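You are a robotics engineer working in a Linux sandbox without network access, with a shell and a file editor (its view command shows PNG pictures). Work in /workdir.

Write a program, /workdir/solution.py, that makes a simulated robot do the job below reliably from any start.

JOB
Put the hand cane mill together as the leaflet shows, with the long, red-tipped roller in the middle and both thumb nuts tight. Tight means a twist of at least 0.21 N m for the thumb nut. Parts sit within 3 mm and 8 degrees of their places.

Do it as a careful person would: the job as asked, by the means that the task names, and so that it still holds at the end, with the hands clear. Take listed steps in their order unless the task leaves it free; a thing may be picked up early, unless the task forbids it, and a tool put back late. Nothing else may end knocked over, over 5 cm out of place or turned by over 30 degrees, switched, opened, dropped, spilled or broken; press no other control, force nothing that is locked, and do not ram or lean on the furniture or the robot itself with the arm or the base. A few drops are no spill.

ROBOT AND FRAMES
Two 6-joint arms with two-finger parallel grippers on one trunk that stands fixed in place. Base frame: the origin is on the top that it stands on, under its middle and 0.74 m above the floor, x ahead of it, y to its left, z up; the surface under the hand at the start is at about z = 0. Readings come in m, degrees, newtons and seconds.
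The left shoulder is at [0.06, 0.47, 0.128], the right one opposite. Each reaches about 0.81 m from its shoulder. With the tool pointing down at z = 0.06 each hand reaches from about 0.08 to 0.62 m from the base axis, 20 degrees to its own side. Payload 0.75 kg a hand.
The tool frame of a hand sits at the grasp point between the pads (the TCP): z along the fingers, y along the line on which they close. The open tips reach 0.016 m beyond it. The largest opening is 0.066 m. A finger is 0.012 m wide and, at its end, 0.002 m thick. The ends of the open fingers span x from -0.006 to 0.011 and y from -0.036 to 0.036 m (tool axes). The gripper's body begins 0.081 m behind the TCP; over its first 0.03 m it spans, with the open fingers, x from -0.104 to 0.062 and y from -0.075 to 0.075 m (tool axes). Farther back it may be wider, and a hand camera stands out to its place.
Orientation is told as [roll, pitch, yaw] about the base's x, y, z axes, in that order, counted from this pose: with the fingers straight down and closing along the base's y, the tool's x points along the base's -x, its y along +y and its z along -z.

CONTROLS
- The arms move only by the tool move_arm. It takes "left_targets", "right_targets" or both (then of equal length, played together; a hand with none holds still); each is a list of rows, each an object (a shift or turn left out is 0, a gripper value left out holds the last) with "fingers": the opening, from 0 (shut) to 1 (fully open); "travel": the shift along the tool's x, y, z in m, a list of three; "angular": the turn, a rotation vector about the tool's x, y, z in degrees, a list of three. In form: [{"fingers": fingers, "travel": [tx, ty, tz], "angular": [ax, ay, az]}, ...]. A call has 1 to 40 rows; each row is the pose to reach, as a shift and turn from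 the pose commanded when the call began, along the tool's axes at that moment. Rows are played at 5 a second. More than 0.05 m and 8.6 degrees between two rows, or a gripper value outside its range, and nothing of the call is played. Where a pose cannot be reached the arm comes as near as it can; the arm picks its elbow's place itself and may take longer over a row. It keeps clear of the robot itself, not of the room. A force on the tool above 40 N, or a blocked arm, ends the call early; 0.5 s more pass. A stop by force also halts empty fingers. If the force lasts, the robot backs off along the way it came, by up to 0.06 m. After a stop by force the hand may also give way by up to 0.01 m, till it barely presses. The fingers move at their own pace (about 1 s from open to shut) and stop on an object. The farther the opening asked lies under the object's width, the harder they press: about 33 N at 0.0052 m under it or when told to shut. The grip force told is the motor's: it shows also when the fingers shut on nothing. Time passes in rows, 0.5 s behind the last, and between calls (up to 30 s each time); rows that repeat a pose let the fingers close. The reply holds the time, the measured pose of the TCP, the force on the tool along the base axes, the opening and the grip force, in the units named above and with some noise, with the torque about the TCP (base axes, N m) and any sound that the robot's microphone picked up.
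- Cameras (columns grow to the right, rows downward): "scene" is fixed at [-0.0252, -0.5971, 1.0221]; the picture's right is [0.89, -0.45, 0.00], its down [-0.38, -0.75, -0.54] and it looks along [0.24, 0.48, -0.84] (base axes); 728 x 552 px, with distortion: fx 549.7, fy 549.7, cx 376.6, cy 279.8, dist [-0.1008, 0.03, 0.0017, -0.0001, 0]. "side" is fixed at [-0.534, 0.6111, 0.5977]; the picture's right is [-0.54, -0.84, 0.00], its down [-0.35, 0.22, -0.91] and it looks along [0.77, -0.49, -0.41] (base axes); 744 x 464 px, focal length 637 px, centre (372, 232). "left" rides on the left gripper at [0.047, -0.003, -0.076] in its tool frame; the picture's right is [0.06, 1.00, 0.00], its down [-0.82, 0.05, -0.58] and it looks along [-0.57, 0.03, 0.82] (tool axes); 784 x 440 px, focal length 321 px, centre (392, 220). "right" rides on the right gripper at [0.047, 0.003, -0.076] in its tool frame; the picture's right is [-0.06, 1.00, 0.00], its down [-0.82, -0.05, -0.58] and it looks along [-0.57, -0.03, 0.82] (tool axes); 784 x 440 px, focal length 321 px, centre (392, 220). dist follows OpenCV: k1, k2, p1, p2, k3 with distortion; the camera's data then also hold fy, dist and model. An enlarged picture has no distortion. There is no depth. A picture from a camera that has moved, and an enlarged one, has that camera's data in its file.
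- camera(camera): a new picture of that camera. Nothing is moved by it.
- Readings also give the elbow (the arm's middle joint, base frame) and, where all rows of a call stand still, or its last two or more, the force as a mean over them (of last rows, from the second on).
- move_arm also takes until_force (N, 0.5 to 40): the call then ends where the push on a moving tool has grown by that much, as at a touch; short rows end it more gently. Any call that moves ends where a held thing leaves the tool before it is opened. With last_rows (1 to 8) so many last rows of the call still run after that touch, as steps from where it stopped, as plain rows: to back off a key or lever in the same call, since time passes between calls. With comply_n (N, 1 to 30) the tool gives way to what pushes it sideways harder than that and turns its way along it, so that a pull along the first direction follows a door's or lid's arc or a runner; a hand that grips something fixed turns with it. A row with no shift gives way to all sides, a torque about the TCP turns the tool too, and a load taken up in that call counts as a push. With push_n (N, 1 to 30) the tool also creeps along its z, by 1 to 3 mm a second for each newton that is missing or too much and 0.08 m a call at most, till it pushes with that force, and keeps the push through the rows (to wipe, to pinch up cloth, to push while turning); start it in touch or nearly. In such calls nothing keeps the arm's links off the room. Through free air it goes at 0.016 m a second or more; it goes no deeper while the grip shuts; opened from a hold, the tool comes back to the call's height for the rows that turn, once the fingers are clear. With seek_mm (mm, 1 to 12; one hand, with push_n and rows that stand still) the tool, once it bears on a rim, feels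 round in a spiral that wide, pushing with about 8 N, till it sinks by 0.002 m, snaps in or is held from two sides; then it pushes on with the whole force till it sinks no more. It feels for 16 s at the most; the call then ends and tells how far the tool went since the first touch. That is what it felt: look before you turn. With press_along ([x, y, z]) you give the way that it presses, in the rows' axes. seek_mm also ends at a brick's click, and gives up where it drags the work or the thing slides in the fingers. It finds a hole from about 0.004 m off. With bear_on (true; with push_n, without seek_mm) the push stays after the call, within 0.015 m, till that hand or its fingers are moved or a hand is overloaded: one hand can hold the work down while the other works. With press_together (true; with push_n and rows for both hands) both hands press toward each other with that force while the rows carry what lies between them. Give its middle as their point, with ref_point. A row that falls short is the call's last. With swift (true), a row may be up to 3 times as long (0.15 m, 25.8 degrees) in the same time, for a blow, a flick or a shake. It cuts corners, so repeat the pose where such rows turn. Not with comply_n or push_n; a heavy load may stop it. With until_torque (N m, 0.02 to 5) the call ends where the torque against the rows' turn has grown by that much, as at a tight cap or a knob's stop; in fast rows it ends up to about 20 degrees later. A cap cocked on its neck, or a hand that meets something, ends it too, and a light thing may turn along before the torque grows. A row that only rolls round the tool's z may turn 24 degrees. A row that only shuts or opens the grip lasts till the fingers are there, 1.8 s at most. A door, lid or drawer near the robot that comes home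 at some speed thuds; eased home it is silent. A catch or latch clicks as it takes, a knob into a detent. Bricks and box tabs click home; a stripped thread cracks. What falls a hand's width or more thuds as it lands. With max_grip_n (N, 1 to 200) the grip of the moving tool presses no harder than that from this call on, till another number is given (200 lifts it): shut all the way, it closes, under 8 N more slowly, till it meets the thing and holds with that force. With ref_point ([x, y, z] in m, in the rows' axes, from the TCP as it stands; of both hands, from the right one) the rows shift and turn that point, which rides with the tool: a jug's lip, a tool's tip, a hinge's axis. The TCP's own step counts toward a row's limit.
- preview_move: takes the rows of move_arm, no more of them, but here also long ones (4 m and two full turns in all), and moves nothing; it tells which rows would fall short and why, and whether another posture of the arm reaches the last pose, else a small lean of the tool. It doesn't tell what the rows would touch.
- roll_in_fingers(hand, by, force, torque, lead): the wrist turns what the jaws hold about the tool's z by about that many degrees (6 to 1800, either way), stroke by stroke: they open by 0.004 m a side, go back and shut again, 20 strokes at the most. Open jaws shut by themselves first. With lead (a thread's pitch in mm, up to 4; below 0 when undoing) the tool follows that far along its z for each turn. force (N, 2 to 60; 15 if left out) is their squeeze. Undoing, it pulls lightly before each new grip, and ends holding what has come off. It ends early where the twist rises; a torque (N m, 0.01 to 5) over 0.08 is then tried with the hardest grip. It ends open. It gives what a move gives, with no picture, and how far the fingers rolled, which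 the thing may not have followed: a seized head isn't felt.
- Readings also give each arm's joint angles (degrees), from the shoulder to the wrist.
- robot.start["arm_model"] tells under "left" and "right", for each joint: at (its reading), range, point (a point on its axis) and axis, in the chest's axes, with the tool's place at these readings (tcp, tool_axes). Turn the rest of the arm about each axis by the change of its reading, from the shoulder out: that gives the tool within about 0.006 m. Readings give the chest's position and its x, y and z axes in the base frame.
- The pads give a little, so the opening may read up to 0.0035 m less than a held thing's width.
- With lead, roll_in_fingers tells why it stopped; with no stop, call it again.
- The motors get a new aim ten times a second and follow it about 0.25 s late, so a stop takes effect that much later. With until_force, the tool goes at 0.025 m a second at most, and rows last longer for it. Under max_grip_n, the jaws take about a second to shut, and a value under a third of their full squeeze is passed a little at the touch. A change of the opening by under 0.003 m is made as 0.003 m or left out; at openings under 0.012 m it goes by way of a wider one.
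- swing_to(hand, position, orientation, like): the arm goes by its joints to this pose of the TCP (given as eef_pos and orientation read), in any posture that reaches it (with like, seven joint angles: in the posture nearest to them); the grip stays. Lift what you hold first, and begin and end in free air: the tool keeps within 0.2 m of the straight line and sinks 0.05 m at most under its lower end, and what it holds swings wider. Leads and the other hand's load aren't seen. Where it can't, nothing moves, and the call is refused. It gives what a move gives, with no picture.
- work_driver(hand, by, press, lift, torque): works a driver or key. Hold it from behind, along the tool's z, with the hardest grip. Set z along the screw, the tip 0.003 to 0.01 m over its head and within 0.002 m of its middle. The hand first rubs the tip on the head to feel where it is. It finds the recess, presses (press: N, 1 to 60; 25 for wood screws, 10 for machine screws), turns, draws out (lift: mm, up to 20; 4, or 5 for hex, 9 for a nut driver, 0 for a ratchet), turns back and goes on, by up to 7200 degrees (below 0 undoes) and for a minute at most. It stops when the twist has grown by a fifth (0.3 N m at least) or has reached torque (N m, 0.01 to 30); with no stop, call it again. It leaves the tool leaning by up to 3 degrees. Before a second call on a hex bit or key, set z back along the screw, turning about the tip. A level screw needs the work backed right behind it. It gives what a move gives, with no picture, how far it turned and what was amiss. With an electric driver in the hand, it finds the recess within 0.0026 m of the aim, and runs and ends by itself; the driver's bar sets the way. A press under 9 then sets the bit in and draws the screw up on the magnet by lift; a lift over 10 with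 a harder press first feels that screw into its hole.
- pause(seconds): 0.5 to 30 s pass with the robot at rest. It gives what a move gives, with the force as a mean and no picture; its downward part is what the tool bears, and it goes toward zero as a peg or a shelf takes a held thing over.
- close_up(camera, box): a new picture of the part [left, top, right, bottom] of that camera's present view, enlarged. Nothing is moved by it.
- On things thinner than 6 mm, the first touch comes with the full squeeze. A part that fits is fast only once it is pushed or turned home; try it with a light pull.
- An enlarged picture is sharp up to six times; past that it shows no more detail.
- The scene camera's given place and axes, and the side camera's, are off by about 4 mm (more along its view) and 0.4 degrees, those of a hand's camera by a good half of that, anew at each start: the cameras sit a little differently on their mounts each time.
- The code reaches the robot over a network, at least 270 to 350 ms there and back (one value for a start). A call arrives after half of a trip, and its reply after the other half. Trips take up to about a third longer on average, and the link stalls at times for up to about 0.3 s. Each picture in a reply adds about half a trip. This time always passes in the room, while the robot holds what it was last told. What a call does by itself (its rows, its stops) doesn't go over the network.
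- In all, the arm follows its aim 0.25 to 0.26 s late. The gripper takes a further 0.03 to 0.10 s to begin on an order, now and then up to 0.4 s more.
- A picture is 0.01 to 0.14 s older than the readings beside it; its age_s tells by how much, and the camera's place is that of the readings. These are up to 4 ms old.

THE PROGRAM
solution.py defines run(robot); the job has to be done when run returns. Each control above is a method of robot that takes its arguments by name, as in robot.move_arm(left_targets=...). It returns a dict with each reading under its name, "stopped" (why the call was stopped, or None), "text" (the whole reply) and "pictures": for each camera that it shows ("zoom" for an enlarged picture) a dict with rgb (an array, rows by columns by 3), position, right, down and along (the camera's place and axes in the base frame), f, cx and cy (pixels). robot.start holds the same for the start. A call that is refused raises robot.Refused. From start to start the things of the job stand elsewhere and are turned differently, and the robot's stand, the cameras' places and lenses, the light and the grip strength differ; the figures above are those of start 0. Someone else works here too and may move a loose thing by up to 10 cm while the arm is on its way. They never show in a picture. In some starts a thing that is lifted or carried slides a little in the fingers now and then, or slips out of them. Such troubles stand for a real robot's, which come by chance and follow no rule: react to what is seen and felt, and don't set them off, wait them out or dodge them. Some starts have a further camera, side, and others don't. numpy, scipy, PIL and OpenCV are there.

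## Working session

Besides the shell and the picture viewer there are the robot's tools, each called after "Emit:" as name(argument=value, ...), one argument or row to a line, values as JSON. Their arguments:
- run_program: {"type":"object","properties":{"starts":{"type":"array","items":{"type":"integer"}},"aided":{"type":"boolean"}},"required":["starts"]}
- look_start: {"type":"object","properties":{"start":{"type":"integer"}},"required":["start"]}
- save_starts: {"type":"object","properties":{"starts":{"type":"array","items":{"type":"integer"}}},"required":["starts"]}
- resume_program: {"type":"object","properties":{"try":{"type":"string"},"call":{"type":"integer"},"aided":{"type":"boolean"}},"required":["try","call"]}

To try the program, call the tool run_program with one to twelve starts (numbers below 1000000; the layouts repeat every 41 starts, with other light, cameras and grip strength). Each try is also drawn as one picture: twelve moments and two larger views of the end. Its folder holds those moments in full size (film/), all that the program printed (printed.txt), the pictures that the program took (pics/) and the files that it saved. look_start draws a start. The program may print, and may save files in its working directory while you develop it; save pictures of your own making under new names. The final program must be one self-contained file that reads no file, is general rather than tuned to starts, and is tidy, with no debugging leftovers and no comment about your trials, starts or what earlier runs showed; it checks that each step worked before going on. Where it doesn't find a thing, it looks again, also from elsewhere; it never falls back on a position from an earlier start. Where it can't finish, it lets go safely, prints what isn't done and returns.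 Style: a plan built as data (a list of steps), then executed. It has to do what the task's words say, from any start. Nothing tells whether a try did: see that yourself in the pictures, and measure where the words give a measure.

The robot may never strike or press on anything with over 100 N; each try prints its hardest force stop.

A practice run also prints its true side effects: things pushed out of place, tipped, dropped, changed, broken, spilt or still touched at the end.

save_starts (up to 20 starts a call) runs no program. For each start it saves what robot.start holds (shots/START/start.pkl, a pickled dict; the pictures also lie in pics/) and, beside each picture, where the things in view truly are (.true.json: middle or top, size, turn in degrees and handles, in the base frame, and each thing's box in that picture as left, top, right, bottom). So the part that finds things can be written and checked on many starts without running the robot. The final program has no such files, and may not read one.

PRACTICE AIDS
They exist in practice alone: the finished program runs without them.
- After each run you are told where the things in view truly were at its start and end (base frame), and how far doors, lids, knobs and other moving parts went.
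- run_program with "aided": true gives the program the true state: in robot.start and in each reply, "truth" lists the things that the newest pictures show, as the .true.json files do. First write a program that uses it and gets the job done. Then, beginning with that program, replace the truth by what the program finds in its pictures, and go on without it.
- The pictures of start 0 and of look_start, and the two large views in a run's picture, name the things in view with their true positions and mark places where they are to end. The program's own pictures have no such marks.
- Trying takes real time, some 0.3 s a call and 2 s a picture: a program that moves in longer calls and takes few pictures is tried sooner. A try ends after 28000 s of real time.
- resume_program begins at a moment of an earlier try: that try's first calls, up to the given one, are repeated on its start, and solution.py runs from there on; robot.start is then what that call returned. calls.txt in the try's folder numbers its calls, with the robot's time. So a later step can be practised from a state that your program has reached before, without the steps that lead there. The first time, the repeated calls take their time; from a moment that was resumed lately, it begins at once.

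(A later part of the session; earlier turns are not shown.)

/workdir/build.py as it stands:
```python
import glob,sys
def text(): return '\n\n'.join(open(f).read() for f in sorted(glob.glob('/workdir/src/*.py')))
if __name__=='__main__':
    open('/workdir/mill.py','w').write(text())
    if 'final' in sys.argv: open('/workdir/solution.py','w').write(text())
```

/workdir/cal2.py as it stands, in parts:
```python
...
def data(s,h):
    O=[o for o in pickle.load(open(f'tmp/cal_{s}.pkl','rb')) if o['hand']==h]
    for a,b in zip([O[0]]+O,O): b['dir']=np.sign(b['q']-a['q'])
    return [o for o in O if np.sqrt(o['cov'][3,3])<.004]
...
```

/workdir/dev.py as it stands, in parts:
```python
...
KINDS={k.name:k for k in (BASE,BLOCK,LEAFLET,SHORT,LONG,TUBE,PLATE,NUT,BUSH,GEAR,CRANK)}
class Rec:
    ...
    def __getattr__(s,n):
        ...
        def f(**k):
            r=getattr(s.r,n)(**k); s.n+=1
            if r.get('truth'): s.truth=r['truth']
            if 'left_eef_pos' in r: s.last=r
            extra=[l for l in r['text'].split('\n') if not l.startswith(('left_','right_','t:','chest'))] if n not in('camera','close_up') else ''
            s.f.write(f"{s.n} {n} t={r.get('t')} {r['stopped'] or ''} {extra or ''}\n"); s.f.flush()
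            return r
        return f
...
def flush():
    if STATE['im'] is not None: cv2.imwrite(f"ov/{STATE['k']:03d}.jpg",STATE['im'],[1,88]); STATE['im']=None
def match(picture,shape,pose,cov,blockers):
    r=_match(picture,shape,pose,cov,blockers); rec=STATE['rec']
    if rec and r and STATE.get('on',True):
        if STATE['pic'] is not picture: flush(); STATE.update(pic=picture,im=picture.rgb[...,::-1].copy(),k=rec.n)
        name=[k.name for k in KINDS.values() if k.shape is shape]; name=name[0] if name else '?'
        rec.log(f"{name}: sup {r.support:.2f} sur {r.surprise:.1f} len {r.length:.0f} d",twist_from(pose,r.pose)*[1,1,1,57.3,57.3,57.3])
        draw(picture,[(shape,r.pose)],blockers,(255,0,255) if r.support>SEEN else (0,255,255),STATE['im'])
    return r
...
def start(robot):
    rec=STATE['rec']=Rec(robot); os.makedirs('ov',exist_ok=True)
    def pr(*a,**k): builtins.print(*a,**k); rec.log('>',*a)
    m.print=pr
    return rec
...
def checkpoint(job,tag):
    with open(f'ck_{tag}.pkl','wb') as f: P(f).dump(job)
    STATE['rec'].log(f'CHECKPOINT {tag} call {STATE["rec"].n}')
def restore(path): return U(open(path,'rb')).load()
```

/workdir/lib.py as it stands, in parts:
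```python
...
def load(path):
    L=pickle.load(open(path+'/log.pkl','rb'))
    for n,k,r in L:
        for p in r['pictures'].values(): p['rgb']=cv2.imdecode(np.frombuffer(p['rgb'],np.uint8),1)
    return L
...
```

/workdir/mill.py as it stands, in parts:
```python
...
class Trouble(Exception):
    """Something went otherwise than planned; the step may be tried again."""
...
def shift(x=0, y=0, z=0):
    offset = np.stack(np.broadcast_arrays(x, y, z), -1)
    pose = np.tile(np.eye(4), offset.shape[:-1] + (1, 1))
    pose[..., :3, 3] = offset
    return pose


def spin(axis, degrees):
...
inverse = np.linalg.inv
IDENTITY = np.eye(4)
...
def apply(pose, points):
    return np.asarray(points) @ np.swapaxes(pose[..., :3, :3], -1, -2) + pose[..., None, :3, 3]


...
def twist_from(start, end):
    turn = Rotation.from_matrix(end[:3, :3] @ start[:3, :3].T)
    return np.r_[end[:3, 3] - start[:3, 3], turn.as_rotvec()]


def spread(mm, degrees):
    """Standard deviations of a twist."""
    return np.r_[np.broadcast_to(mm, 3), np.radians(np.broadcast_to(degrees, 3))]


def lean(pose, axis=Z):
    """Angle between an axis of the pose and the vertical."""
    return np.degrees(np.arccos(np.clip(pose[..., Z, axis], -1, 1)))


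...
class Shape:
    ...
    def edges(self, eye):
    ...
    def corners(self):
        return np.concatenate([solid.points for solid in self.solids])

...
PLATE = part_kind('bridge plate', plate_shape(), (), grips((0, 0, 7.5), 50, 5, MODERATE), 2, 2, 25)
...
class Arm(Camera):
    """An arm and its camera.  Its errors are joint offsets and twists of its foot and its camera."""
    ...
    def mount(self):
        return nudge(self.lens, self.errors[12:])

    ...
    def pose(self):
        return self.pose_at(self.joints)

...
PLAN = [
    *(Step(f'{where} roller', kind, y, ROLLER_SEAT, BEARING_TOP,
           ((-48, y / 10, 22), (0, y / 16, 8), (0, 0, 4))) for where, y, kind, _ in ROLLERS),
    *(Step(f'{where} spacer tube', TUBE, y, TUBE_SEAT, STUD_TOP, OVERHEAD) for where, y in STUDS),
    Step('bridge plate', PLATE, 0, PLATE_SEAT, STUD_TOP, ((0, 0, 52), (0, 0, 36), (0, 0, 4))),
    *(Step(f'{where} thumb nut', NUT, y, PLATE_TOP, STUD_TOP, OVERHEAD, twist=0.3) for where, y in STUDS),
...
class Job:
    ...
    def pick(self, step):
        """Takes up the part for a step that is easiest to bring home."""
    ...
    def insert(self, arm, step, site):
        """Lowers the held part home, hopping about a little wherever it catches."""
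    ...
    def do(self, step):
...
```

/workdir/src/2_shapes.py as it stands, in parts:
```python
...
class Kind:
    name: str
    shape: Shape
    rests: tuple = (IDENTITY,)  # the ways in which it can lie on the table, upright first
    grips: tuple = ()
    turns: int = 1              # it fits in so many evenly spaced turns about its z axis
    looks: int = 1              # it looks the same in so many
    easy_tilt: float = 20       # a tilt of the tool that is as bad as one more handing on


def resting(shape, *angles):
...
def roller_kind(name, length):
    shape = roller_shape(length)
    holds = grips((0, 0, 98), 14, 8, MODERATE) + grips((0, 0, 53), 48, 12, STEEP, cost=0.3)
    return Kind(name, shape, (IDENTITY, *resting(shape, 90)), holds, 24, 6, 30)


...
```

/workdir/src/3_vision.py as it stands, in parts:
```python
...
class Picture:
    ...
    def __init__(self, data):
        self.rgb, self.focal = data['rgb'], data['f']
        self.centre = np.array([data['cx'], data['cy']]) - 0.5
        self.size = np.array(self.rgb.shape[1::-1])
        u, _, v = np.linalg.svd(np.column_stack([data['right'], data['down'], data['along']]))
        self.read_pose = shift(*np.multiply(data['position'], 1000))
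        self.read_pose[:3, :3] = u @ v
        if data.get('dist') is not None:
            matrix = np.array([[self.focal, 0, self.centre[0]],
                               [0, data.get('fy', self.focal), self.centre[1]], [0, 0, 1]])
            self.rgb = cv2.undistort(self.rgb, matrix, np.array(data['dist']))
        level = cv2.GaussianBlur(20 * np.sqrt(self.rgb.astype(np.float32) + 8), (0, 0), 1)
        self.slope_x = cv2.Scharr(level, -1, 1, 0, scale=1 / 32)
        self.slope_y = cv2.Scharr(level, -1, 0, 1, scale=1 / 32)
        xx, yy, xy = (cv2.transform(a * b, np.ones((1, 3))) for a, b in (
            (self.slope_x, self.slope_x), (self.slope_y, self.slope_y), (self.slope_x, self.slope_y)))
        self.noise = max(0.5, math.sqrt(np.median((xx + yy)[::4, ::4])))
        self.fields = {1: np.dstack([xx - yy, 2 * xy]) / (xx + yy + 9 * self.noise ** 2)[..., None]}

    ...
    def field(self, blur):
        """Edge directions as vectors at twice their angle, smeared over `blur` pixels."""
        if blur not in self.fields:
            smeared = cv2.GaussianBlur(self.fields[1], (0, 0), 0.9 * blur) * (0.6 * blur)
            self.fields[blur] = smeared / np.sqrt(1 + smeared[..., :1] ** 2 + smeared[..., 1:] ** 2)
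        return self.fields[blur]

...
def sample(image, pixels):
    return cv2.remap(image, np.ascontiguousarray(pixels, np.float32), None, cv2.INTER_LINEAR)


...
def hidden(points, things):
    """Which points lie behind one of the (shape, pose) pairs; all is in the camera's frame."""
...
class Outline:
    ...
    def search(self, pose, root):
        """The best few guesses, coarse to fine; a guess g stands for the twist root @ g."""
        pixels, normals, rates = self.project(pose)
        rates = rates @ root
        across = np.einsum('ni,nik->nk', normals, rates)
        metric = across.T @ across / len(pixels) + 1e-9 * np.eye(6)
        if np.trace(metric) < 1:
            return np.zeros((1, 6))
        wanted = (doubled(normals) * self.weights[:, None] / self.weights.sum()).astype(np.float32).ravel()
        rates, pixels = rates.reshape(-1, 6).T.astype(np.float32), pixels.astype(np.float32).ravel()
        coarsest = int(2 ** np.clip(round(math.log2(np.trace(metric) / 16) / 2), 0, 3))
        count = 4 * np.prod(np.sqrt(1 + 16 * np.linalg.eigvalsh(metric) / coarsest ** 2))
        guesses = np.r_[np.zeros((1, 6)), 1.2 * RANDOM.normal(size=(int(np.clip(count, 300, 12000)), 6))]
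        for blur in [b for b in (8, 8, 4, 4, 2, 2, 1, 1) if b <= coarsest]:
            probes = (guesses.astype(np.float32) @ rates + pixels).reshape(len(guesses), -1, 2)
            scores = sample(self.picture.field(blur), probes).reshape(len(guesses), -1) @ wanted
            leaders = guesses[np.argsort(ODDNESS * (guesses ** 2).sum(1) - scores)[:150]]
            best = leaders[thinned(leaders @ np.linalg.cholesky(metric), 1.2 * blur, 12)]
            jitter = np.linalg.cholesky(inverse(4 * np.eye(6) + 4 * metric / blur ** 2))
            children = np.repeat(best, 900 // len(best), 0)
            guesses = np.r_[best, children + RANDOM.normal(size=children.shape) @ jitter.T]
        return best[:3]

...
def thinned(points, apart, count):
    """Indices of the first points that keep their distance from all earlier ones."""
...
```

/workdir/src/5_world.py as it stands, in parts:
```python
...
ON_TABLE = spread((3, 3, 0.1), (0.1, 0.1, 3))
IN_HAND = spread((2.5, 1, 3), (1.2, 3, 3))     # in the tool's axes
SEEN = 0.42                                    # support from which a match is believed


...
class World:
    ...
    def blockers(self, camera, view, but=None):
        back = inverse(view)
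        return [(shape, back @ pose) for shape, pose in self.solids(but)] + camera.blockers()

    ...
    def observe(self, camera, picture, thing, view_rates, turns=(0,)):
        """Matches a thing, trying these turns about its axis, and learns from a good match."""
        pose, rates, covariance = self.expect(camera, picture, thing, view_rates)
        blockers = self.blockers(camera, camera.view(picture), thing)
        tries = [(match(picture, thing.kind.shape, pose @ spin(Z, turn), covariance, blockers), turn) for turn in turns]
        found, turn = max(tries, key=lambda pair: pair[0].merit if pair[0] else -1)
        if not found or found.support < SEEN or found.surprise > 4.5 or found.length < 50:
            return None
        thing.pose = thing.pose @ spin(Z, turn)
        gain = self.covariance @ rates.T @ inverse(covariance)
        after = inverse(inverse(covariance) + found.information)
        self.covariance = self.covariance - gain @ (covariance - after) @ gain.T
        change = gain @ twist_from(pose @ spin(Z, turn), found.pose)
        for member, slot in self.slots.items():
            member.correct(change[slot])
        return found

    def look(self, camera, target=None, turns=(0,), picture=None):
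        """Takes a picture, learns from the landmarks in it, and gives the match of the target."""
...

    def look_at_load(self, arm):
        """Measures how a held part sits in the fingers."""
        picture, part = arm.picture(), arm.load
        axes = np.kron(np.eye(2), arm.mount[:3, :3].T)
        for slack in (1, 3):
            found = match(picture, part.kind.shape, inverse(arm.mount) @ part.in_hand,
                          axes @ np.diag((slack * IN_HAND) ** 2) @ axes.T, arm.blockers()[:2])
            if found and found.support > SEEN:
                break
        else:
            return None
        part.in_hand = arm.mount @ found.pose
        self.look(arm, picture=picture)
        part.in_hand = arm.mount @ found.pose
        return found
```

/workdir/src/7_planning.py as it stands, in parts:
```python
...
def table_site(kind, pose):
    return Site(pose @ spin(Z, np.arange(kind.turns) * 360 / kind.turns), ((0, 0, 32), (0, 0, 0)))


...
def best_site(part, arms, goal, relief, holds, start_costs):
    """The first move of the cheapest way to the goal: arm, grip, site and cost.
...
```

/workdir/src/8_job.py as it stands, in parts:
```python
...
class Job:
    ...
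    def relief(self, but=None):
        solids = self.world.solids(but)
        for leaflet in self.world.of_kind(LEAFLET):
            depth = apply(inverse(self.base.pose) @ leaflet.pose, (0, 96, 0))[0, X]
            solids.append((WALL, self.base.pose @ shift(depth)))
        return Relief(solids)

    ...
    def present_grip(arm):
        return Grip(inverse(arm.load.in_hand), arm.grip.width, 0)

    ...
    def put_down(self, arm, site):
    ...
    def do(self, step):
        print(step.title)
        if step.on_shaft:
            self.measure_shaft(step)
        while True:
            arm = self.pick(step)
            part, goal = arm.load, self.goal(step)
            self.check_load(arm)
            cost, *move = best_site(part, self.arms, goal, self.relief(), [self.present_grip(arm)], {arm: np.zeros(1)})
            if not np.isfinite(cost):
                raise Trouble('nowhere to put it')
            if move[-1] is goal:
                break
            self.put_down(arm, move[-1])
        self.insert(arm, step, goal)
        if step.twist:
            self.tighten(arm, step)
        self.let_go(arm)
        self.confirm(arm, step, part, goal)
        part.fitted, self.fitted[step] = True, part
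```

View /workdir/runs/018_start3/ov/038.jpg

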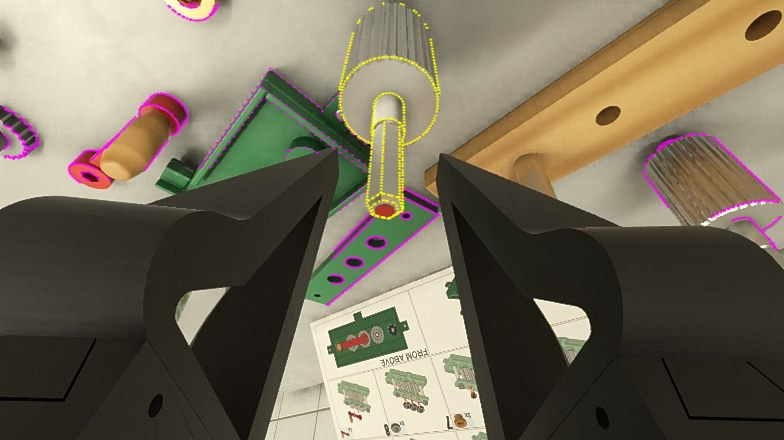

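View /workdir/runs/018_start3/ov/033.jpg

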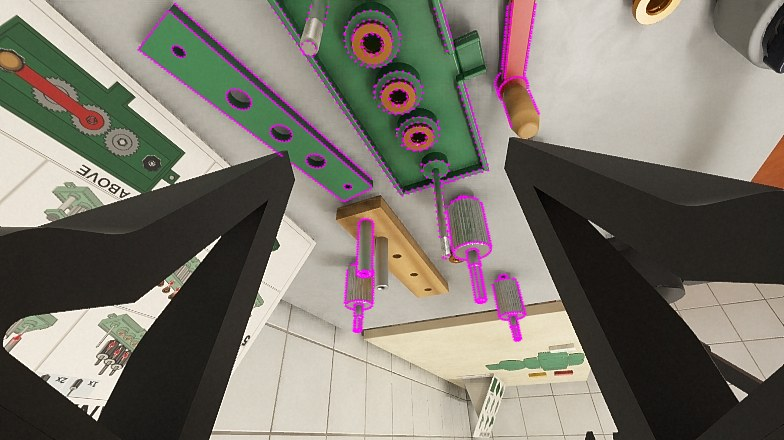

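```bash
cd /workdir && python3 - <<'EOF'
import re
p='src/2_shapes.py'; s=open(p).read()
s=s.replace("""    easy_tilt: float = 20       # a tilt of the tool that is as bad as one more handing on
""","""    easy_tilt: float = 20       # a tilt of the tool that is as bad as one more handing on
    seen: float = 0.42          # support from which a match is believed
""")
s=s.replace("holds, 24, 6, 30)","holds, 24, 6, 30, 0.3)")
open(p,'w').write(s)
p='src/5_world.py'; s=open(p).read()
s=s.replace("SEEN = 0.42                                    # support from which a match is believed\n","")
s=s.replace("found.support < SEEN","found.support < thing.kind.seen").replace("found.support > SEEN","found.support > part.kind.seen")
open(p,'w').write(s)
p='dev.py'; s=open(p).read()
s=s.replace("r.support>SEEN","r.support>(KINDS[name].seen if name in KINDS else .4)")
s=s.replace("if not l.startswith(('left_','right_','t:','chest'))","if not l.startswith(('left_','right_','t:','chest','left joints allow','right joints allow'))")
open(p,'w').write(s)
EOF
python3 build.py
cat > solution.py <<'EOF'
import sys; sys.path.insert(0,'/workdir')
import dev
from dev import *
def run(robot):
    robot=dev.start(robot); robot.n=33
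    try:
        job=restore('/workdir/runs/018_start3/ck_cal.pkl')
        for i,step in enumerate(PLAN[:8]):
            job.do(step); checkpoint(job,i)
    except Exception: traceback.print_exc(file=sys.stdout)
    flush()
EOF
```

```text
(no output)
```

Emit:
resume_program(
  try="018_start3",
  call=33,
)

```text
start 3: the program ran to its end; ended at 556 s after 181 calls; force stops 0; side effects: cm bridge is still touched; picture: runs/019_start3/film.png
truly, at the start (base frame, m): bronze bush middle [0.337, 0.299, 0.009], turned -28.0 degrees; short roller middle [0.51, 0.262, 0.064], turned -41.0 degrees; gear middle [0.114, -0.116, 0.011], turned -138.0 degrees; bronze bush middle [0.1, -0.031, 0.009], turned 95.0 degrees; long roller middle [0.29, 0.158, 0.075], turned 177.0 degrees; gear middle [0.382, -0.231, 0.011], turned -100.0 degrees; bronze bush middle [0.191, 0.099, 0.009], turned 44.0 degrees; short roller middle [0.277, 0.445, 0.064], turned 122.0 degrees; gear middle [0.187, -0.405, 0.011], turned -5.0 degrees; spacer tube middle [0.425, 0.175, 0.062], turned -90.0 degrees; spacer tube middle [0.425, 0.125, 0.062], turned -90.0 degrees; bridge plate middle [0.434, -0.048, 0.006], turned -79.0 degrees; crank middle [0.194, -0.053, 0.037], turned 77.0 degrees; thumb nut middle [0.197, -0.198, 0.009], turned -109.0 degrees; thumb nut middle [0.46, -0.384, 0.009], turned -144.0 degrees; draining block middle [0.425, 0.265, 0.02], turned -90.0 degrees
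truly, at the end (base frame, m): bronze bush middle [0.337, 0.299, 0.009], turned -28.0 degrees; short roller middle [0.3, -0.1, 0.084], turned -102.0 degrees; gear middle [0.114, -0.116, 0.011], turned -138.0 degrees; bronze bush middle [0.1, -0.031, 0.009], turned 95.0 degrees; long roller middle [0.3, -0.05, 0.095], turned 166.0 degrees; gear middle [0.382, -0.231, 0.011], turned -100.0 degrees; bronze bush middle [0.191, 0.099, 0.009], turned 44.0 degrees; short roller middle [0.3, 0.0, 0.084], turned 48.0 degrees; gear middle [0.187, -0.405, 0.011], turned -5.0 degrees; spacer tube middle [0.3, 0.055, 0.07], turned -126.0 degrees; spacer tube middle [0.3, -0.155, 0.07], turned -120.0 degrees; bridge plate middle [0.438, -0.078, 0.022], turned -80.0 degrees; crank middle [0.194, -0.053, 0.037], turned 77.0 degrees; thumb nut middle [0.197, -0.198, 0.009], turned -109.0 degrees; thumb nut middle [0.46, -0.384, 0.009], turned -144.0 degrees; leaflet middle [0.621, -0.053, 0.133], turned -94.0 degrees
middle roller
  picking with the left hand
    hop 0 aim 8.0 reached 8.0
    hop 0 aim -3.0 reached 1.0
    confirm 0.46 [-0.1  0.3  1. ] 0.4
left roller
  picking with the left hand
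    hop 0 aim 8.0 reached 5.6
    hop 0 aim -4.0 reached 2.8
    hop 0 aim -4.0 reached 3.0
    hop 1 aim -4.0 reached 1.0
    confirm 0.49 [-0.  -1.  -2.6] 0.6
right roller
  picking with the left hand
    hop 0 aim 8.0 reached 2.4
    hop 0 aim -4.0 reached 0.4
    confirm 0.5 [ 0.3 -0.   1.5] 1.1
left spacer tube
  picking with the left hand
    hop 0 aim 102.3 reached 102.7
    hop 0 aim 91.7 reached 90.4
    hop 0 aim 79.4 reached 80.1
    hop 0 aim 69.1 reached 67.4
    hop 0 aim 56.4 reached 56.9
    hop 0 aim 45.9 reached 48.5
    hop 0 aim 37.5 reached 40.0
    hop 0 aim 29.0 reached 31.2
    hop 0 aim 20.2 reached 23.1
    hop 0 aim 12.1 reached 15.1
    hop 0 aim 4.1 reached 7.2
    hop 0 aim -3.8 reached -0.3
    confirm 0.69 [-0.1 -0.1  0.9] 0.4
right spacer tube
  picking with the left hand
  picking with the right hand
    hop 0 aim 102.3 reached 100.4
    hop 0 aim 89.4 reached 88.2
    hop 0 aim 77.2 reached 76.4
    hop 0 aim 65.4 reached 64.6
    hop 0 aim 53.6 reached 52.4
    hop 0 aim 41.4 reached 40.9
    hop 0 aim 29.9 reached 28.8
    hop 0 aim 17.8 reached 16.7
    hop 0 aim 5.7 reached 4.3
    hop 0 aim -4.0 reached -1.7
    confirm 0.72 [-0.2  0.4  0.6] 0.3
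bridge plate
  picking with the right hand
Traceback (most recent call last):
  File "solution.py", line 9, in run
    job.do(step); checkpoint(job,i)
    ~~~~~~^^^^^^
  File "/workdir/mill.py", line 1334, in do
    self.check_load(arm)
    ~~~~~~~~~~~~~~~^^^^^
  File "/workdir/mill.py", line 1230, in check_load
    raise Trouble(f'lost sight of the {arm.load.kind.name} in the hand')
mill.Trouble: lost sight of the bridge plate in the hand
```

```bash
cd /workdir/runs/019_start3 && cut -c1-170 log.txt | tail -30; cd ov; python3 - <<'EOF'
import cv2,glob,numpy as np
f=sorted(glob.glob('*.jpg'))[-2:]; print(f)
cv2.imwrite('/workdir/tmp/v.jpg',np.vstack([cv2.imread(x) for x in f]))
EOF
```

```text
   >     hop 0 aim -4.0 reached -1.7
201 move_arm t=528.0  
202 move_arm t=531.1  
203 camera t=None  
   base: sup 0.61 sur 0.9 len 528 d [ 0.1  -0.18 -0.13  0.02 -0.07  0.  ]
   gear: sup 0.76 sur 1.0 len 627 d [ 0.31 -0.01  0.04 -0.01 -0.03 -0.01]
   crank: sup 0.64 sur 0.3 len 516 d [-0.06 -0.    0.05 -0.02 -0.01 -0.03]
   short roller: sup 0.37 sur 1.5 len 484 d [-0.23 -0.42 -0.05  0.13  0.37 -0.21]
   bridge plate: sup 0.84 sur 0.4 len 461 d [ 0.08 -0.05  0.01 -0.    0.02 -0.03]
   bronze bush: sup 0.71 sur 0.5 len 252 d [ 0.04 -0.14 -0.12 -0.   -0.02 -0.02]
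   spacer tube: sup 0.72 sur 0.8 len 374 d [ 0.61  0.56 -0.33  0.12  0.12  0.11]
   >     confirm 0.72 [-0.2  0.4  0.6] 0.3
   CHECKPOINT 4 call 203
   > bridge plate
   >   picking with the right hand
204 move_arm t=534.5  
205 move_arm t=538.5  
206 move_arm t=542.1  
207 move_arm t=543.8  
208 camera t=None  
   base: sup 0.45 sur 0.9 len 353 d [ 0.09 -0.02 -0.21  0.06  0.01 -0.01]
   bridge plate: sup 0.76 sur 0.2 len 961 d [ 0.14 -0.1  -0.09 -0.02  0.04 -0.02]
209 move_arm t=546.8  
210 move_arm t=549.1  
211 move_arm t=551.1  
212 move_arm t=552.8  
213 move_arm t=555.4  
214 camera t=None  
   bridge plate: sup 0.30 sur 2.4 len 1298 d [ 0.41 -1.3  -0.27 -6.88 -0.14  0.54]
   bridge plate: sup 0.34 sur 2.6 len 1494 d [ 1.65 15.48  8.59 -6.76  2.49  2.15]
['208.jpg', '214.jpg']
```

View /workdir/tmp/v.jpg

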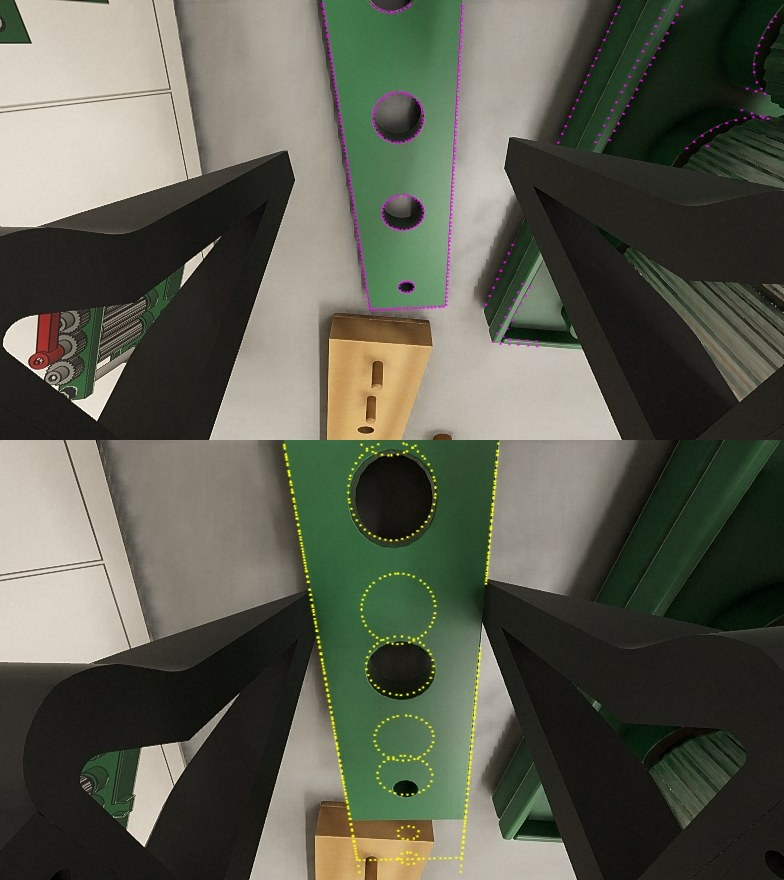

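```bash
cd /workdir/runs/019_start3 && tail -12 calls.txt | cut -c1-400; ls film; ls pics | tail
```

```text
203 531.4 s camera
204 534.5 s move_arm
205 538.5 s move_arm
206 542.1 s move_arm
207 543.8 s move_arm
208 544.1 s camera
209 546.8 s move_arm
210 549.1 s move_arm
211 551.1 s move_arm
212 552.8 s move_arm
213 555.4 s move_arm
214 555.7 s camera
00_0s.png
01_25s.png
02_51s.png
03_80s.png
04_108s.png
05_138s.png
06_173s.png
07_224s.png
08_281s.png
09_372s.png
10_468s.png
11_556s.png
226_right.json
226_right.png
231_right.json
231_right.png
248_right.json
248_right.png
253_right.json
253_right.png
260_right.json
260_right.png
```

View /workdir/runs/019_start3/film.png

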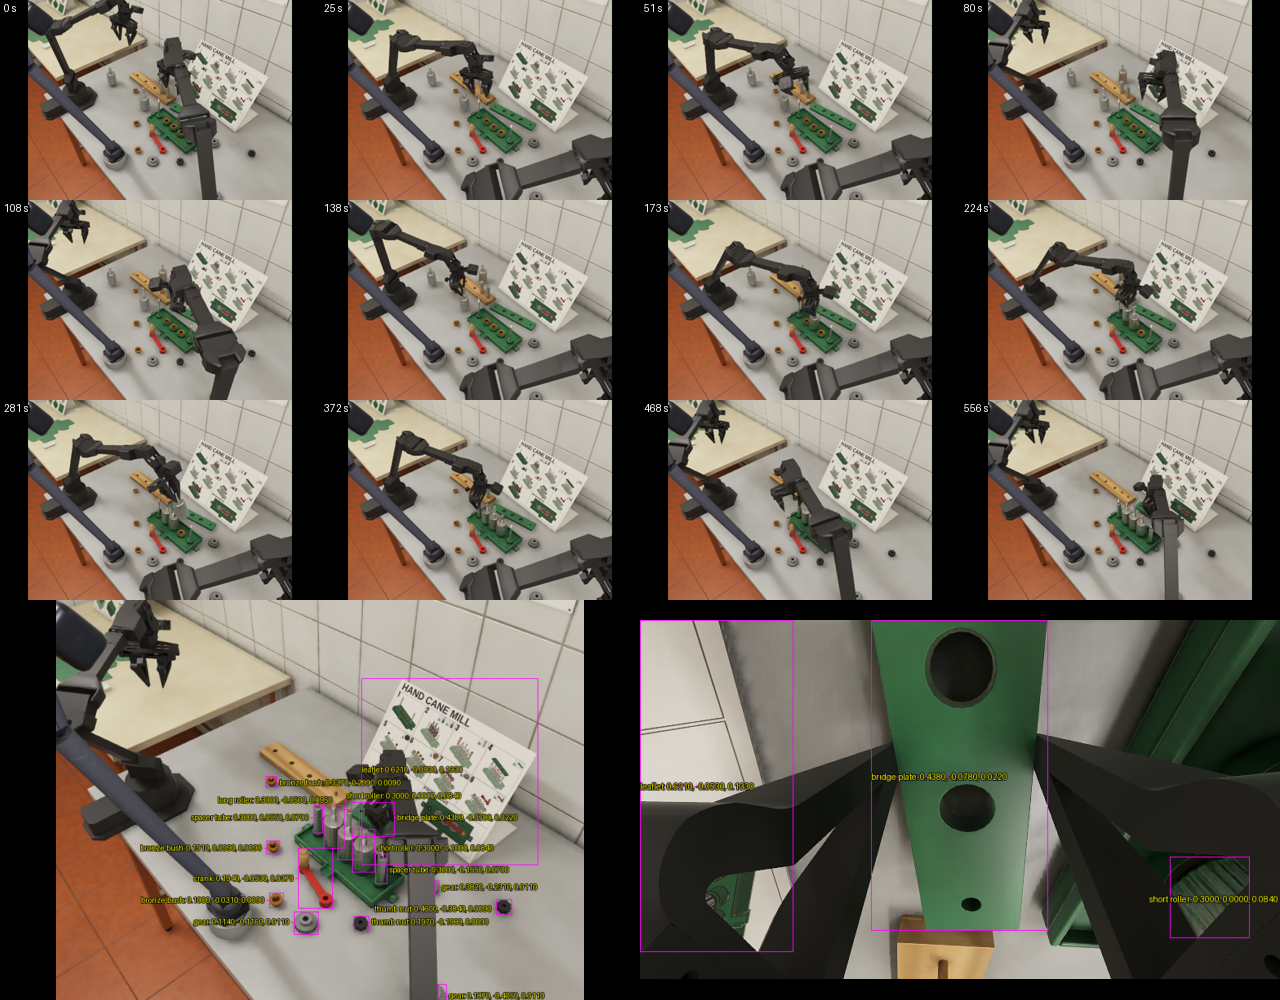

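```bash
cd /workdir && python3 - <<'EOF'
p='dev.py'; s=open(p).read()
s=s.replace("""            s.f.write(f"{s.n} {n} t={r.get('t')} {r['stopped'] or ''} {extra or ''}\\n"); s.f.flush()""",
"""            h=k.get('hand') or ('left' if 'left_targets' in k else 'right' if 'right_targets' in k else None); info=k.get('camera','')
            if h and h+'_eef_pos' in r: info=f"{h[0]} {np.array(r[h+'_eef_pos'])*1000} {np.array(r[h+'_orientation'])} gap {r[h+'_finger_gap']*1000:.1f} grip {r[h+'_gripper_force']} F {r[h+'_contact_force']}"
            s.f.write(f"{s.n} {n} t={r.get('t')} {info} {r['stopped'] or ''} {extra or ''}\\n"); s.f.flush()""")
open(p,'w').write(s)
EOF
cat > solution.py <<'EOF'
import sys; sys.path.insert(0,'/workdir')
import dev
from dev import *
def run(robot):
    robot=dev.start(robot); robot.n=203
    try:
        job=restore('/workdir/runs/019_start3/ck_4.pkl')
        og=Arm.send
        def send(s,*a,**k):
            og(s,*a,**k)
            if s.pose[2,3]<70:
                r=robot.camera(camera=s.name); print(s.pose[:3,3],s.gap,[(t['centre'],t['tilt']) for t in r['truth'] if t['name']=='bridge plate'])
        Arm.send=send
        arm=job.pick(PLAN[5])
        print(arm.load.in_hand)
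    except Exception: traceback.print_exc(file=sys.stdout)
    flush()
EOF
```

```text
(no output)
```

Emit:
resume_program(
  try="019_start3",
  call=203,
  aided=true,
)

```text
start 3: the program ran to its end; ended at 558 s after 15 calls; force stops 0; side effects: cm bridge is still touched; picture: runs/020_start3/film.png
truly, at the start (base frame, m): bronze bush middle [0.337, 0.299, 0.009], turned -28.0 degrees; short roller middle [0.51, 0.262, 0.064], turned -41.0 degrees; gear middle [0.114, -0.116, 0.011], turned -138.0 degrees; bronze bush middle [0.1, -0.031, 0.009], turned 95.0 degrees; long roller middle [0.29, 0.158, 0.075], turned 177.0 degrees; gear middle [0.382, -0.231, 0.011], turned -100.0 degrees; bronze bush middle [0.191, 0.099, 0.009], turned 44.0 degrees; short roller middle [0.277, 0.445, 0.064], turned 122.0 degrees; gear middle [0.187, -0.405, 0.011], turned -5.0 degrees; spacer tube middle [0.425, 0.175, 0.062], turned -90.0 degrees; spacer tube middle [0.425, 0.125, 0.062], turned -90.0 degrees; bridge plate middle [0.434, -0.048, 0.006], turned -79.0 degrees; crank middle [0.194, -0.053, 0.037], turned 77.0 degrees; thumb nut middle [0.197, -0.198, 0.009], turned -109.0 degrees; thumb nut middle [0.46, -0.384, 0.009], turned -144.0 degrees; draining block middle [0.425, 0.265, 0.02], turned -90.0 degrees
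truly, at the end (base frame, m): bronze bush middle [0.337, 0.299, 0.009], turned -28.0 degrees; short roller middle [0.3, -0.1, 0.084], turned -102.0 degrees; gear middle [0.114, -0.116, 0.011], turned -138.0 degrees; bronze bush middle [0.1, -0.031, 0.009], turned 95.0 degrees; long roller middle [0.3, -0.05, 0.095], turned 166.0 degrees; gear middle [0.382, -0.231, 0.011], turned -100.0 degrees; bronze bush middle [0.191, 0.099, 0.009], turned 44.0 degrees; short roller middle [0.3, 0.0, 0.084], turned 48.0 degrees; gear middle [0.187, -0.405, 0.011], turned -5.0 degrees; spacer tube middle [0.3, 0.055, 0.07], turned -126.0 degrees; spacer tube middle [0.3, -0.155, 0.07], turned -120.0 degrees; bridge plate middle [0.433, -0.048, 0.03], turned -79.0 degrees; crank middle [0.194, -0.053, 0.037], turned 77.0 degrees; thumb nut middle [0.197, -0.198, 0.009], turned -109.0 degrees; thumb nut middle [0.46, -0.384, 0.009], turned -144.0 degrees; leaflet middle [0.621, -0.053, 0.133], turned -94.0 degrees
  picking with the right hand
[433.67 -47.74  40.58] 66.0 [([0.434, -0.048, 0.006], 0)]
[433.73 -47.9   22.68] 66.0 [([0.434, -0.048, 0.006], 0)]
[433.49 -48.09  17.09] 66.0 [([0.434, -0.048, 0.006], 0)]
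[433.59 -48.09  17.39] 49.8 [([0.434, -0.048, 0.006], 0)]
[433.71 -47.73  41.91] 49.8 [([0.433, -0.048, 0.03], 1)]
[[ 1.   -0.   -0.   -0.4 ]
 [-0.   -1.    0.   -0.04]
 [-0.   -0.   -1.   17.22]
 [ 0.    0.    0.    1.  ]]
```

```bash
cd /workdir && python3 - <<'EOF'
p='src/5_world.py'; s=open(p).read()
a=s.index("    def look_at_load")
s=s[:a]+'''    def look_at_load(self, arm):
        """Measures how a held part sits in the fingers."""
        picture, part = arm.picture(), arm.load
        axes, found = np.kron(np.eye(2), arm.mount[:3, :3].T), None
        for deviations in IN_HAND:
            pose = found.pose if found and deviations is IN_HAND[-1] else inverse(arm.mount) @ part.in_hand
            fit = match(picture, part.kind.shape, pose, axes @ np.diag(deviations ** 2) @ axes.T, arm.blockers()[:2])
            if fit and fit.support > (found.support + 0.03 if found else part.kind.seen):
                found = fit
        if found:
            part.in_hand = arm.mount @ found.pose
            self.look(arm, picture=picture)
            part.in_hand = arm.mount @ found.pose
        return found
'''
s=s.replace("IN_HAND = spread((2.5, 1, 3), (1.2, 3, 3))     # in the tool's axes",
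"IN_HAND = (spread((2.5, 1, 3), (1.2, 3, 3)), spread((15, 1, 8), (1.5, 8, 3)), spread((2.5, 1, 3), (1.2, 3, 3)))")
open(p,'w').write(s)
EOF
python3 build.py
cat > solution.py <<'EOF'
import sys; sys.path.insert(0,'/workdir')
import dev
from dev import *
def run(robot):
    robot=dev.start(robot); robot.n=203
    try:
        job=restore('/workdir/runs/019_start3/ck_4.pkl')
        for i in range(5,7):
            job.do(PLAN[i]); checkpoint(job,i)
    except Exception: traceback.print_exc(file=sys.stdout)
    flush()
EOF
```

```text
(no output)
```

Emit:
resume_program(
  try="019_start3",
  call=203,
  aided=true,
)

```text
start 3: the program ran to its end; ended at 556 s after 11 calls; force stops 0; side effects: cm bridge is still touched; picture: runs/021_start3/film.png
truly, at the start (base frame, m): bronze bush middle [0.337, 0.299, 0.009], turned -28.0 degrees; short roller middle [0.51, 0.262, 0.064], turned -41.0 degrees; gear middle [0.114, -0.116, 0.011], turned -138.0 degrees; bronze bush middle [0.1, -0.031, 0.009], turned 95.0 degrees; long roller middle [0.29, 0.158, 0.075], turned 177.0 degrees; gear middle [0.382, -0.231, 0.011], turned -100.0 degrees; bronze bush middle [0.191, 0.099, 0.009], turned 44.0 degrees; short roller middle [0.277, 0.445, 0.064], turned 122.0 degrees; gear middle [0.187, -0.405, 0.011], turned -5.0 degrees; spacer tube middle [0.425, 0.175, 0.062], turned -90.0 degrees; spacer tube middle [0.425, 0.125, 0.062], turned -90.0 degrees; bridge plate middle [0.434, -0.048, 0.006], turned -79.0 degrees; crank middle [0.194, -0.053, 0.037], turned 77.0 degrees; thumb nut middle [0.197, -0.198, 0.009], turned -109.0 degrees; thumb nut middle [0.46, -0.384, 0.009], turned -144.0 degrees; draining block middle [0.425, 0.265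, 0.02], turned -90.0 degrees
truly, at the end (base frame, m): bronze bush middle [0.337, 0.299, 0.009], turned -28.0 degrees; short roller middle [0.3, -0.1, 0.084], turned -102.0 degrees; gear middle [0.114, -0.116, 0.011], turned -138.0 degrees; bronze bush middle [0.1, -0.031, 0.009], turned 95.0 degrees; long roller middle [0.3, -0.05, 0.095], turned 166.0 degrees; gear middle [0.382, -0.231, 0.011], turned -100.0 degrees; bronze bush middle [0.191, 0.099, 0.009], turned 44.0 degrees; short roller middle [0.3, 0.0, 0.084], turned 48.0 degrees; gear middle [0.187, -0.405, 0.011], turned -5.0 degrees; spacer tube middle [0.3, 0.055, 0.07], turned -126.0 degrees; spacer tube middle [0.3, -0.155, 0.07], turned -120.0 degrees; bridge plate middle [0.438, -0.077, 0.031], turned -80.0 degrees; crank middle [0.194, -0.053, 0.037], turned 77.0 degrees; thumb nut middle [0.197, -0.198, 0.009], turned -109.0 degrees; thumb nut middle [0.46, -0.384, 0.009], turned -144.0 degrees; leaflet middle [0.621, -0.053, 0.133], turned -94.0 degrees
bridge plate
  picking with the right hand
Traceback (most recent call last):
  File "solution.py", line 9, in run
    job.do(PLAN[i]); checkpoint(job,i)
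    ~~~~~~^^^^^^^^^
  File "/workdir/mill.py", line 1333, in do
    self.check_load(arm)
    ~~~~~~~~~~~~~~~^^^^^
  File "/workdir/mill.py", line 1229, in check_load
    raise Trouble(f'lost sight of the {arm.load.kind.name} in the hand')
mill.Trouble: lost sight of the bridge plate in the hand
```

```bash
cd /workdir/runs/021_start3 && cut -c1-200 log.txt | tail -12
```

```text
208 camera t=None right  
   base: sup 0.46 sur 0.9 len 354 d [ 0.08  0.14 -0.16  0.05 -0.   -0.01]
   bridge plate: sup 0.76 sur 0.2 len 961 d [ 0.07  0.03 -0.03 -0.02  0.04 -0.02]
209 move_arm t=546.8 r [432.  -46.1  43.2] [ 0.4 -1.8 99.4] gap 66.0 grip 0.0 F [-10.8, -12.9, -3.5]  
210 move_arm t=549.0 r [432.  -46.6  23.8] [ 0.4 -1.8 99.4] gap 66.0 grip 0.0 F [-11.5, -12.9, -3.2]  
211 move_arm t=550.9 r [431.6 -47.   18.9] [ 0.4 -1.7 98.9] gap 66.0 grip 0.0 F [-1.3, -2.2, -2.2]  
212 move_arm t=552.8 r [430.6 -46.8  19.2] [ 0.5 -1.7 99. ] gap 49.8 grip 21.2 F [-8.7, -8.8, -0.2]  
213 move_arm t=555.6 r [431.1 -46.3  44. ] [ 1.  -1.3 99.1] gap 49.8 grip 20.5 F [7.8, 8.2, -4.0]  
214 camera t=None right  
   bridge plate: sup 0.28 sur 1.4 len 1255 d [ 0.14 -2.75 -0.78 -0.07 -0.19  1.65]
   bridge plate: sup 0.28 sur 1.2 len 1541 d [ 1.18 13.87  9.92 -1.03 -0.44  1.07]
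   bridge plate: sup 0.29 sur 1.5 len 1239 d [ 0.13 -3.06 -1.02 -0.16 -0.22  1.62]
```

View /workdir/runs/021_start3/ov/214.jpg

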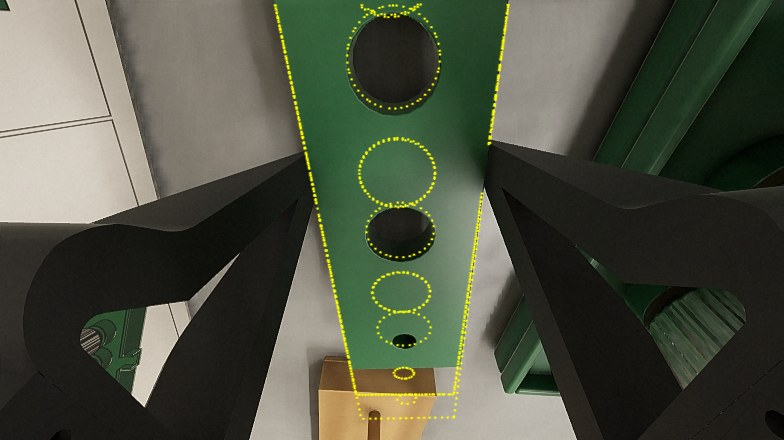

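```bash
cd /workdir && cat >> src/3_vision.py <<'EOF'


def sphere_points(count):
    height = np.linspace(-1, 1, 2 * count + 1)[1::2]
    angle = np.arange(count) * np.pi * (3 - math.sqrt(5))
    return np.c_[np.sqrt(1 - height ** 2)[:, None] * np.c_[np.cos(angle), np.sin(angle)], height]


DIRECTIONS = sphere_points(160)


@functools.cache
def sketch(shape, direction):
    """A few evenly spread edge marks that show from one of the DIRECTIONS."""
    eye = shape.middle + max(450, 3 * shape.radius) * DIRECTIONS[direction]
    marks = shape.edges(eye)
    share = marks[:, 6] * np.linalg.norm(np.cross(marks[:, 3:6], DIRECTIONS[direction]), axis=1)
    tally = np.cumsum(share * ~hidden(marks[:, :3] - eye, [(shape, shift(*-eye))]))
    count = int(np.clip(tally[-1] / 6, 40, 100))
    return marks[np.searchsorted(tally, (np.arange(count) + 0.5) / count * tally[-1])].astype(np.float32)


def rough_fits(picture, shape, poses, slack):
    """How well the picture bears out each of many poses, to within `slack` mm."""
    eyes = -np.einsum('nji,nj->ni', poses[:, :3, :3], poses[:, :3, 3]) - shape.middle
    levels = np.clip(np.log2(slack * picture.focal / np.linalg.norm(eyes, axis=1)), 0, 3).round().astype(int)
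    keys = 4 * (eyes @ DIRECTIONS.T).argmax(1) + levels
    scores = np.zeros(len(poses))
    for key in np.unique(keys):
        marks, group = sketch(shape, key // 4), np.flatnonzero(keys == key)
        for rows in np.array_split(group, len(group) // 1000 + 1):
            frames = poses[rows, :3].swapaxes(0, 1).astype(np.float32)
            x, y, z = frames[..., :3] @ marks[:, :3].T + frames[..., 3:]
            dx, dy, dz = frames[..., :3] @ marks[:, 3:6].T
            z = np.maximum(z, 1)
            x, y = x / z, y / z
            dx, dy = dx - x * dz, dy - y * dz
            pixels = cv2.merge([picture.focal * x + float(picture.centre[0]), picture.focal * y + float(picture.centre[1])])
            cosine, sine = cv2.split(sample(picture.field(2 ** (key % 4)), pixels))
            scores[rows] = ((cosine * (dy * dy - dx * dx) - 2 * sine * dx * dy) / (dx * dx + dy * dy + 1e-6)).mean(1)
    return scores


def leaders(shape, poses, scores, apart, count):
    """The best poses that differ clearly from each other."""
    best = poses[np.argsort(-scores)[:200 * count]]
    ends = shape.corners[[shape.corners[:, Z].argmin(), shape.corners[:, Z].argmax()]] * (0, 0, 1)
    if np.ptp(shape.corners[:, X]) > 2 * np.ptp(shape.corners[:, Y]) or shape.radius > 100:
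        ends = shape.corners[[shape.corners[:, X].argmin(), shape.corners[:, X].argmax()]]
    return best[thinned(apply(best, ends).reshape(len(best), -1), apart, count)]
EOF
python3 - <<'EOF'
p='/workdir/src/3_vision.py'; s=open(p).read()
s=s.replace("leaders = guesses[","front = guesses[").replace("best = leaders[thinned(leaders @","best = front[thinned(front @")
s=s.replace("self.rgb, self.focal = data['rgb'], data['f']","self.rgb, self.focal = data['rgb'], float(data['f'])")
open(p,'w').write(s)
p='/workdir/src/5_world.py'; s=open(p).read()
a=s.index("    def look_at_load")
s=s[:a]+'''    def look_at_load(self, arm):
        """Measures how a held part sits in the fingers, which it may have slid in."""
        picture, part = arm.picture(), arm.load
        shape, tool = part.kind.shape, inverse(arm.mount)
        axes = np.kron(np.eye(2), tool[:3, :3])

        def fit(pose):
            return match(picture, shape, pose, axes @ np.diag(IN_HAND ** 2) @ axes.T, arm.blockers()[:2])

        found = fit(tool @ part.in_hand)
        if not found or found.support < part.kind.seen + 0.15:
            far = min(48, shape.radius)
            x, z, angle = np.mgrid[-far:far:2, -12:far / 2:2, -45:46:2.5].reshape(3, -1)
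            poses = tool @ shift(x, 0, z + 11) @ spin(Y, angle) @ shift(z=-11) @ part.in_hand
            for other in map(fit, leaders(shape, poses, rough_fits(picture, shape, poses, 1.5), 5, 6)):
                if other and (not found or other.support > found.support + 0.04):
                    found = other
        if not found or found.support < part.kind.seen:
            return None
        part.in_hand = arm.mount @ found.pose
        self.look(arm, picture=picture)
        part.in_hand = arm.mount @ found.pose
        return found
'''
s=s.replace("IN_HAND = (spread((2.5, 1, 3), (1.2, 3, 3)), spread((15, 1, 8), (1.5, 8, 3)), spread((2.5, 1, 3), (1.2, 3, 3)))","IN_HAND = spread((2.5, 1, 3), (1.2, 3, 3))     # in the tool's axes")
open(p,'w').write(s)
p='/workdir/src/8_job.py'; s=open(p).read()
s=s.replace("""            raise Trouble(f'lost sight of the {arm.load.kind.name} in the hand')
""","""            raise Trouble(f'lost sight of the {arm.load.kind.name} in the hand')
        print('    in hand', twist_from(arm.grip.pose @ IDENTITY, inverse(arm.load.in_hand))[:3], 180 - lean(inverse(arm.load.in_hand)))
""")
s=s.replace("""            cost, *move = best_site(part, self.arms, goal, self.relief(), [self.present_grip(arm)], {arm: np.zeros(1)})
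""","""            if part.kind is PLATE and abs(inverse(part.in_hand)[X, 3]) > 8:
                self.put_down(arm, table_site(PLATE, part.pose))
                continue
            cost, *move = best_site(part, self.arms, goal, self.relief(), [self.present_grip(arm)], {arm: np.zeros(1)})
""")
open(p,'w').write(s)
EOF
cd /workdir; python3 build.py
```

```text
(no output)
```

Emit:
resume_program(
  try="019_start3",
  call=203,
  aided=true,
)

```text
start 3: the program ran to its end; ended at 572 s after 14 calls; force stops 0; side effects: none; picture: runs/022_start3/film.png
truly, at the start (base frame, m): bronze bush middle [0.337, 0.299, 0.009], turned -28.0 degrees; short roller middle [0.51, 0.262, 0.064], turned -41.0 degrees; gear middle [0.114, -0.116, 0.011], turned -138.0 degrees; bronze bush middle [0.1, -0.031, 0.009], turned 95.0 degrees; long roller middle [0.29, 0.158, 0.075], turned 177.0 degrees; gear middle [0.382, -0.231, 0.011], turned -100.0 degrees; bronze bush middle [0.191, 0.099, 0.009], turned 44.0 degrees; short roller middle [0.277, 0.445, 0.064], turned 122.0 degrees; gear middle [0.187, -0.405, 0.011], turned -5.0 degrees; spacer tube middle [0.425, 0.175, 0.062], turned -90.0 degrees; spacer tube middle [0.425, 0.125, 0.062], turned -90.0 degrees; bridge plate middle [0.434, -0.048, 0.006], turned -79.0 degrees; crank middle [0.194, -0.053, 0.037], turned 77.0 degrees; thumb nut middle [0.197, -0.198, 0.009], turned -109.0 degrees; thumb nut middle [0.46, -0.384, 0.009], turned -144.0 degrees; draining block middle [0.425, 0.265, 0.02], turned -90.0 degrees
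truly, at the end (base frame, m): bronze bush middle [0.337, 0.299, 0.009], turned -28.0 degrees; short roller middle [0.3, -0.104, 0.085], turned -97.0 degrees; gear middle [0.114, -0.116, 0.011], turned -138.0 degrees; bronze bush middle [0.1, -0.031, 0.009], turned 95.0 degrees; long roller middle [0.298, -0.045, 0.096], turned 165.0 degrees; gear middle [0.382, -0.231, 0.011], turned -100.0 degrees; bronze bush middle [0.191, 0.099, 0.009], turned 44.0 degrees; short roller middle [0.301, 0.002, 0.085], turned 48.0 degrees; gear middle [0.187, -0.405, 0.011], turned -5.0 degrees; spacer tube middle [0.3, 0.055, 0.07], turned -126.0 degrees; spacer tube middle [0.3, -0.155, 0.07], turned -120.0 degrees; bridge plate middle [0.377, -0.057, 0.077], turned -166.0 degrees; crank middle [0.194, -0.053, 0.037], turned 77.0 degrees; thumb nut middle [0.197, -0.198, 0.009], turned -109.0 degrees; thumb nut middle [0.46, -0.384, 0.009], turned -144.0 degrees; leaflet middle [0.621, -0.053, 0.133], turned -94.0 degrees
bridge plate
  picking with the right hand
    in hand [-43.1    0.08   0.82] 8.260974937615629
Traceback (most recent call last):
  File "solution.py", line 9, in run
    job.do(PLAN[i]); checkpoint(job,i)
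    ~~~~~~^^^^^^^^^
  File "/workdir/mill.py", line 1395, in do
    self.put_down(arm, table_site(PLATE, part.pose))
    ~~~~~~~~~~~~~^^^^^^^^^^^^^^^^^^^^^^^^^^^^^^^^^^^
  File "/workdir/mill.py", line 1331, in put_down
    part, pose = arm.load, self.bring(arm, site)
                           ~~~~~~~~~~^^^^^^^^^^^
  File "/workdir/mill.py", line 1315, in bring
    self.go(arm, arm.joints_for(shift(*site.way[0]) @ pose @ inverse(part.in_hand)))
    ~~~~~~~^^^^^^^^^^^^^^^^^^^^^^^^^^^^^^^^^^^^^^^^^^^^^^^^^^^^^^^^^^^^^^^^^^^^^^^^^
  File "/workdir/mill.py", line 1186, in go
    self.follow_route(arm, joints)
    ~~~~~~~~~~~~~~~~~^^^^^^^^^^^^^
  File "/workdir/mill.py", line 1192, in follow_route
    arm.travel(via)
    ~~~~~~~~~~^^^^^
  File "/workdir/mill.py", line 796, in travel
    self.play(start + change * (piece + time * time * (3 - 2 * time)) / pieces, change)
    ~~~~~~~~~^^^^^^^^^^^^^^^^^^^^^^^^^^^^^^^^^^^^^^^^^^^^^^^^^^^^^^^^^^^^^^^^^^^^^^^^^^
  File "/workdir/mill.py", line 782, in play
    self.send(self.shoulder @ self.links(np.r_[led, led[[-1, -1]], centre[-1:]])[-1])
    ~~~~~~~~~^^^^^^^^^^^^^^^^^^^^^^^^^^^^^^^^^^^^^^^^^^^^^^^^^^^^^^^^^^^^^^^^^^^^^^^^
  File "/workdir/mill.py", line 770, in send
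    self.check(reply)
    ~~~~~~~~~~^^^^^^^
  File "/workdir/mill.py", line 761, in check
    raise Trouble(f"{self.name} arm stopped: {reply['stopped'] or 'out of reach'}")
mill.Trouble: right arm stopped: stopped in row 16 (right hand): the held thing left the tool; the commanded pose is now the measured one
```

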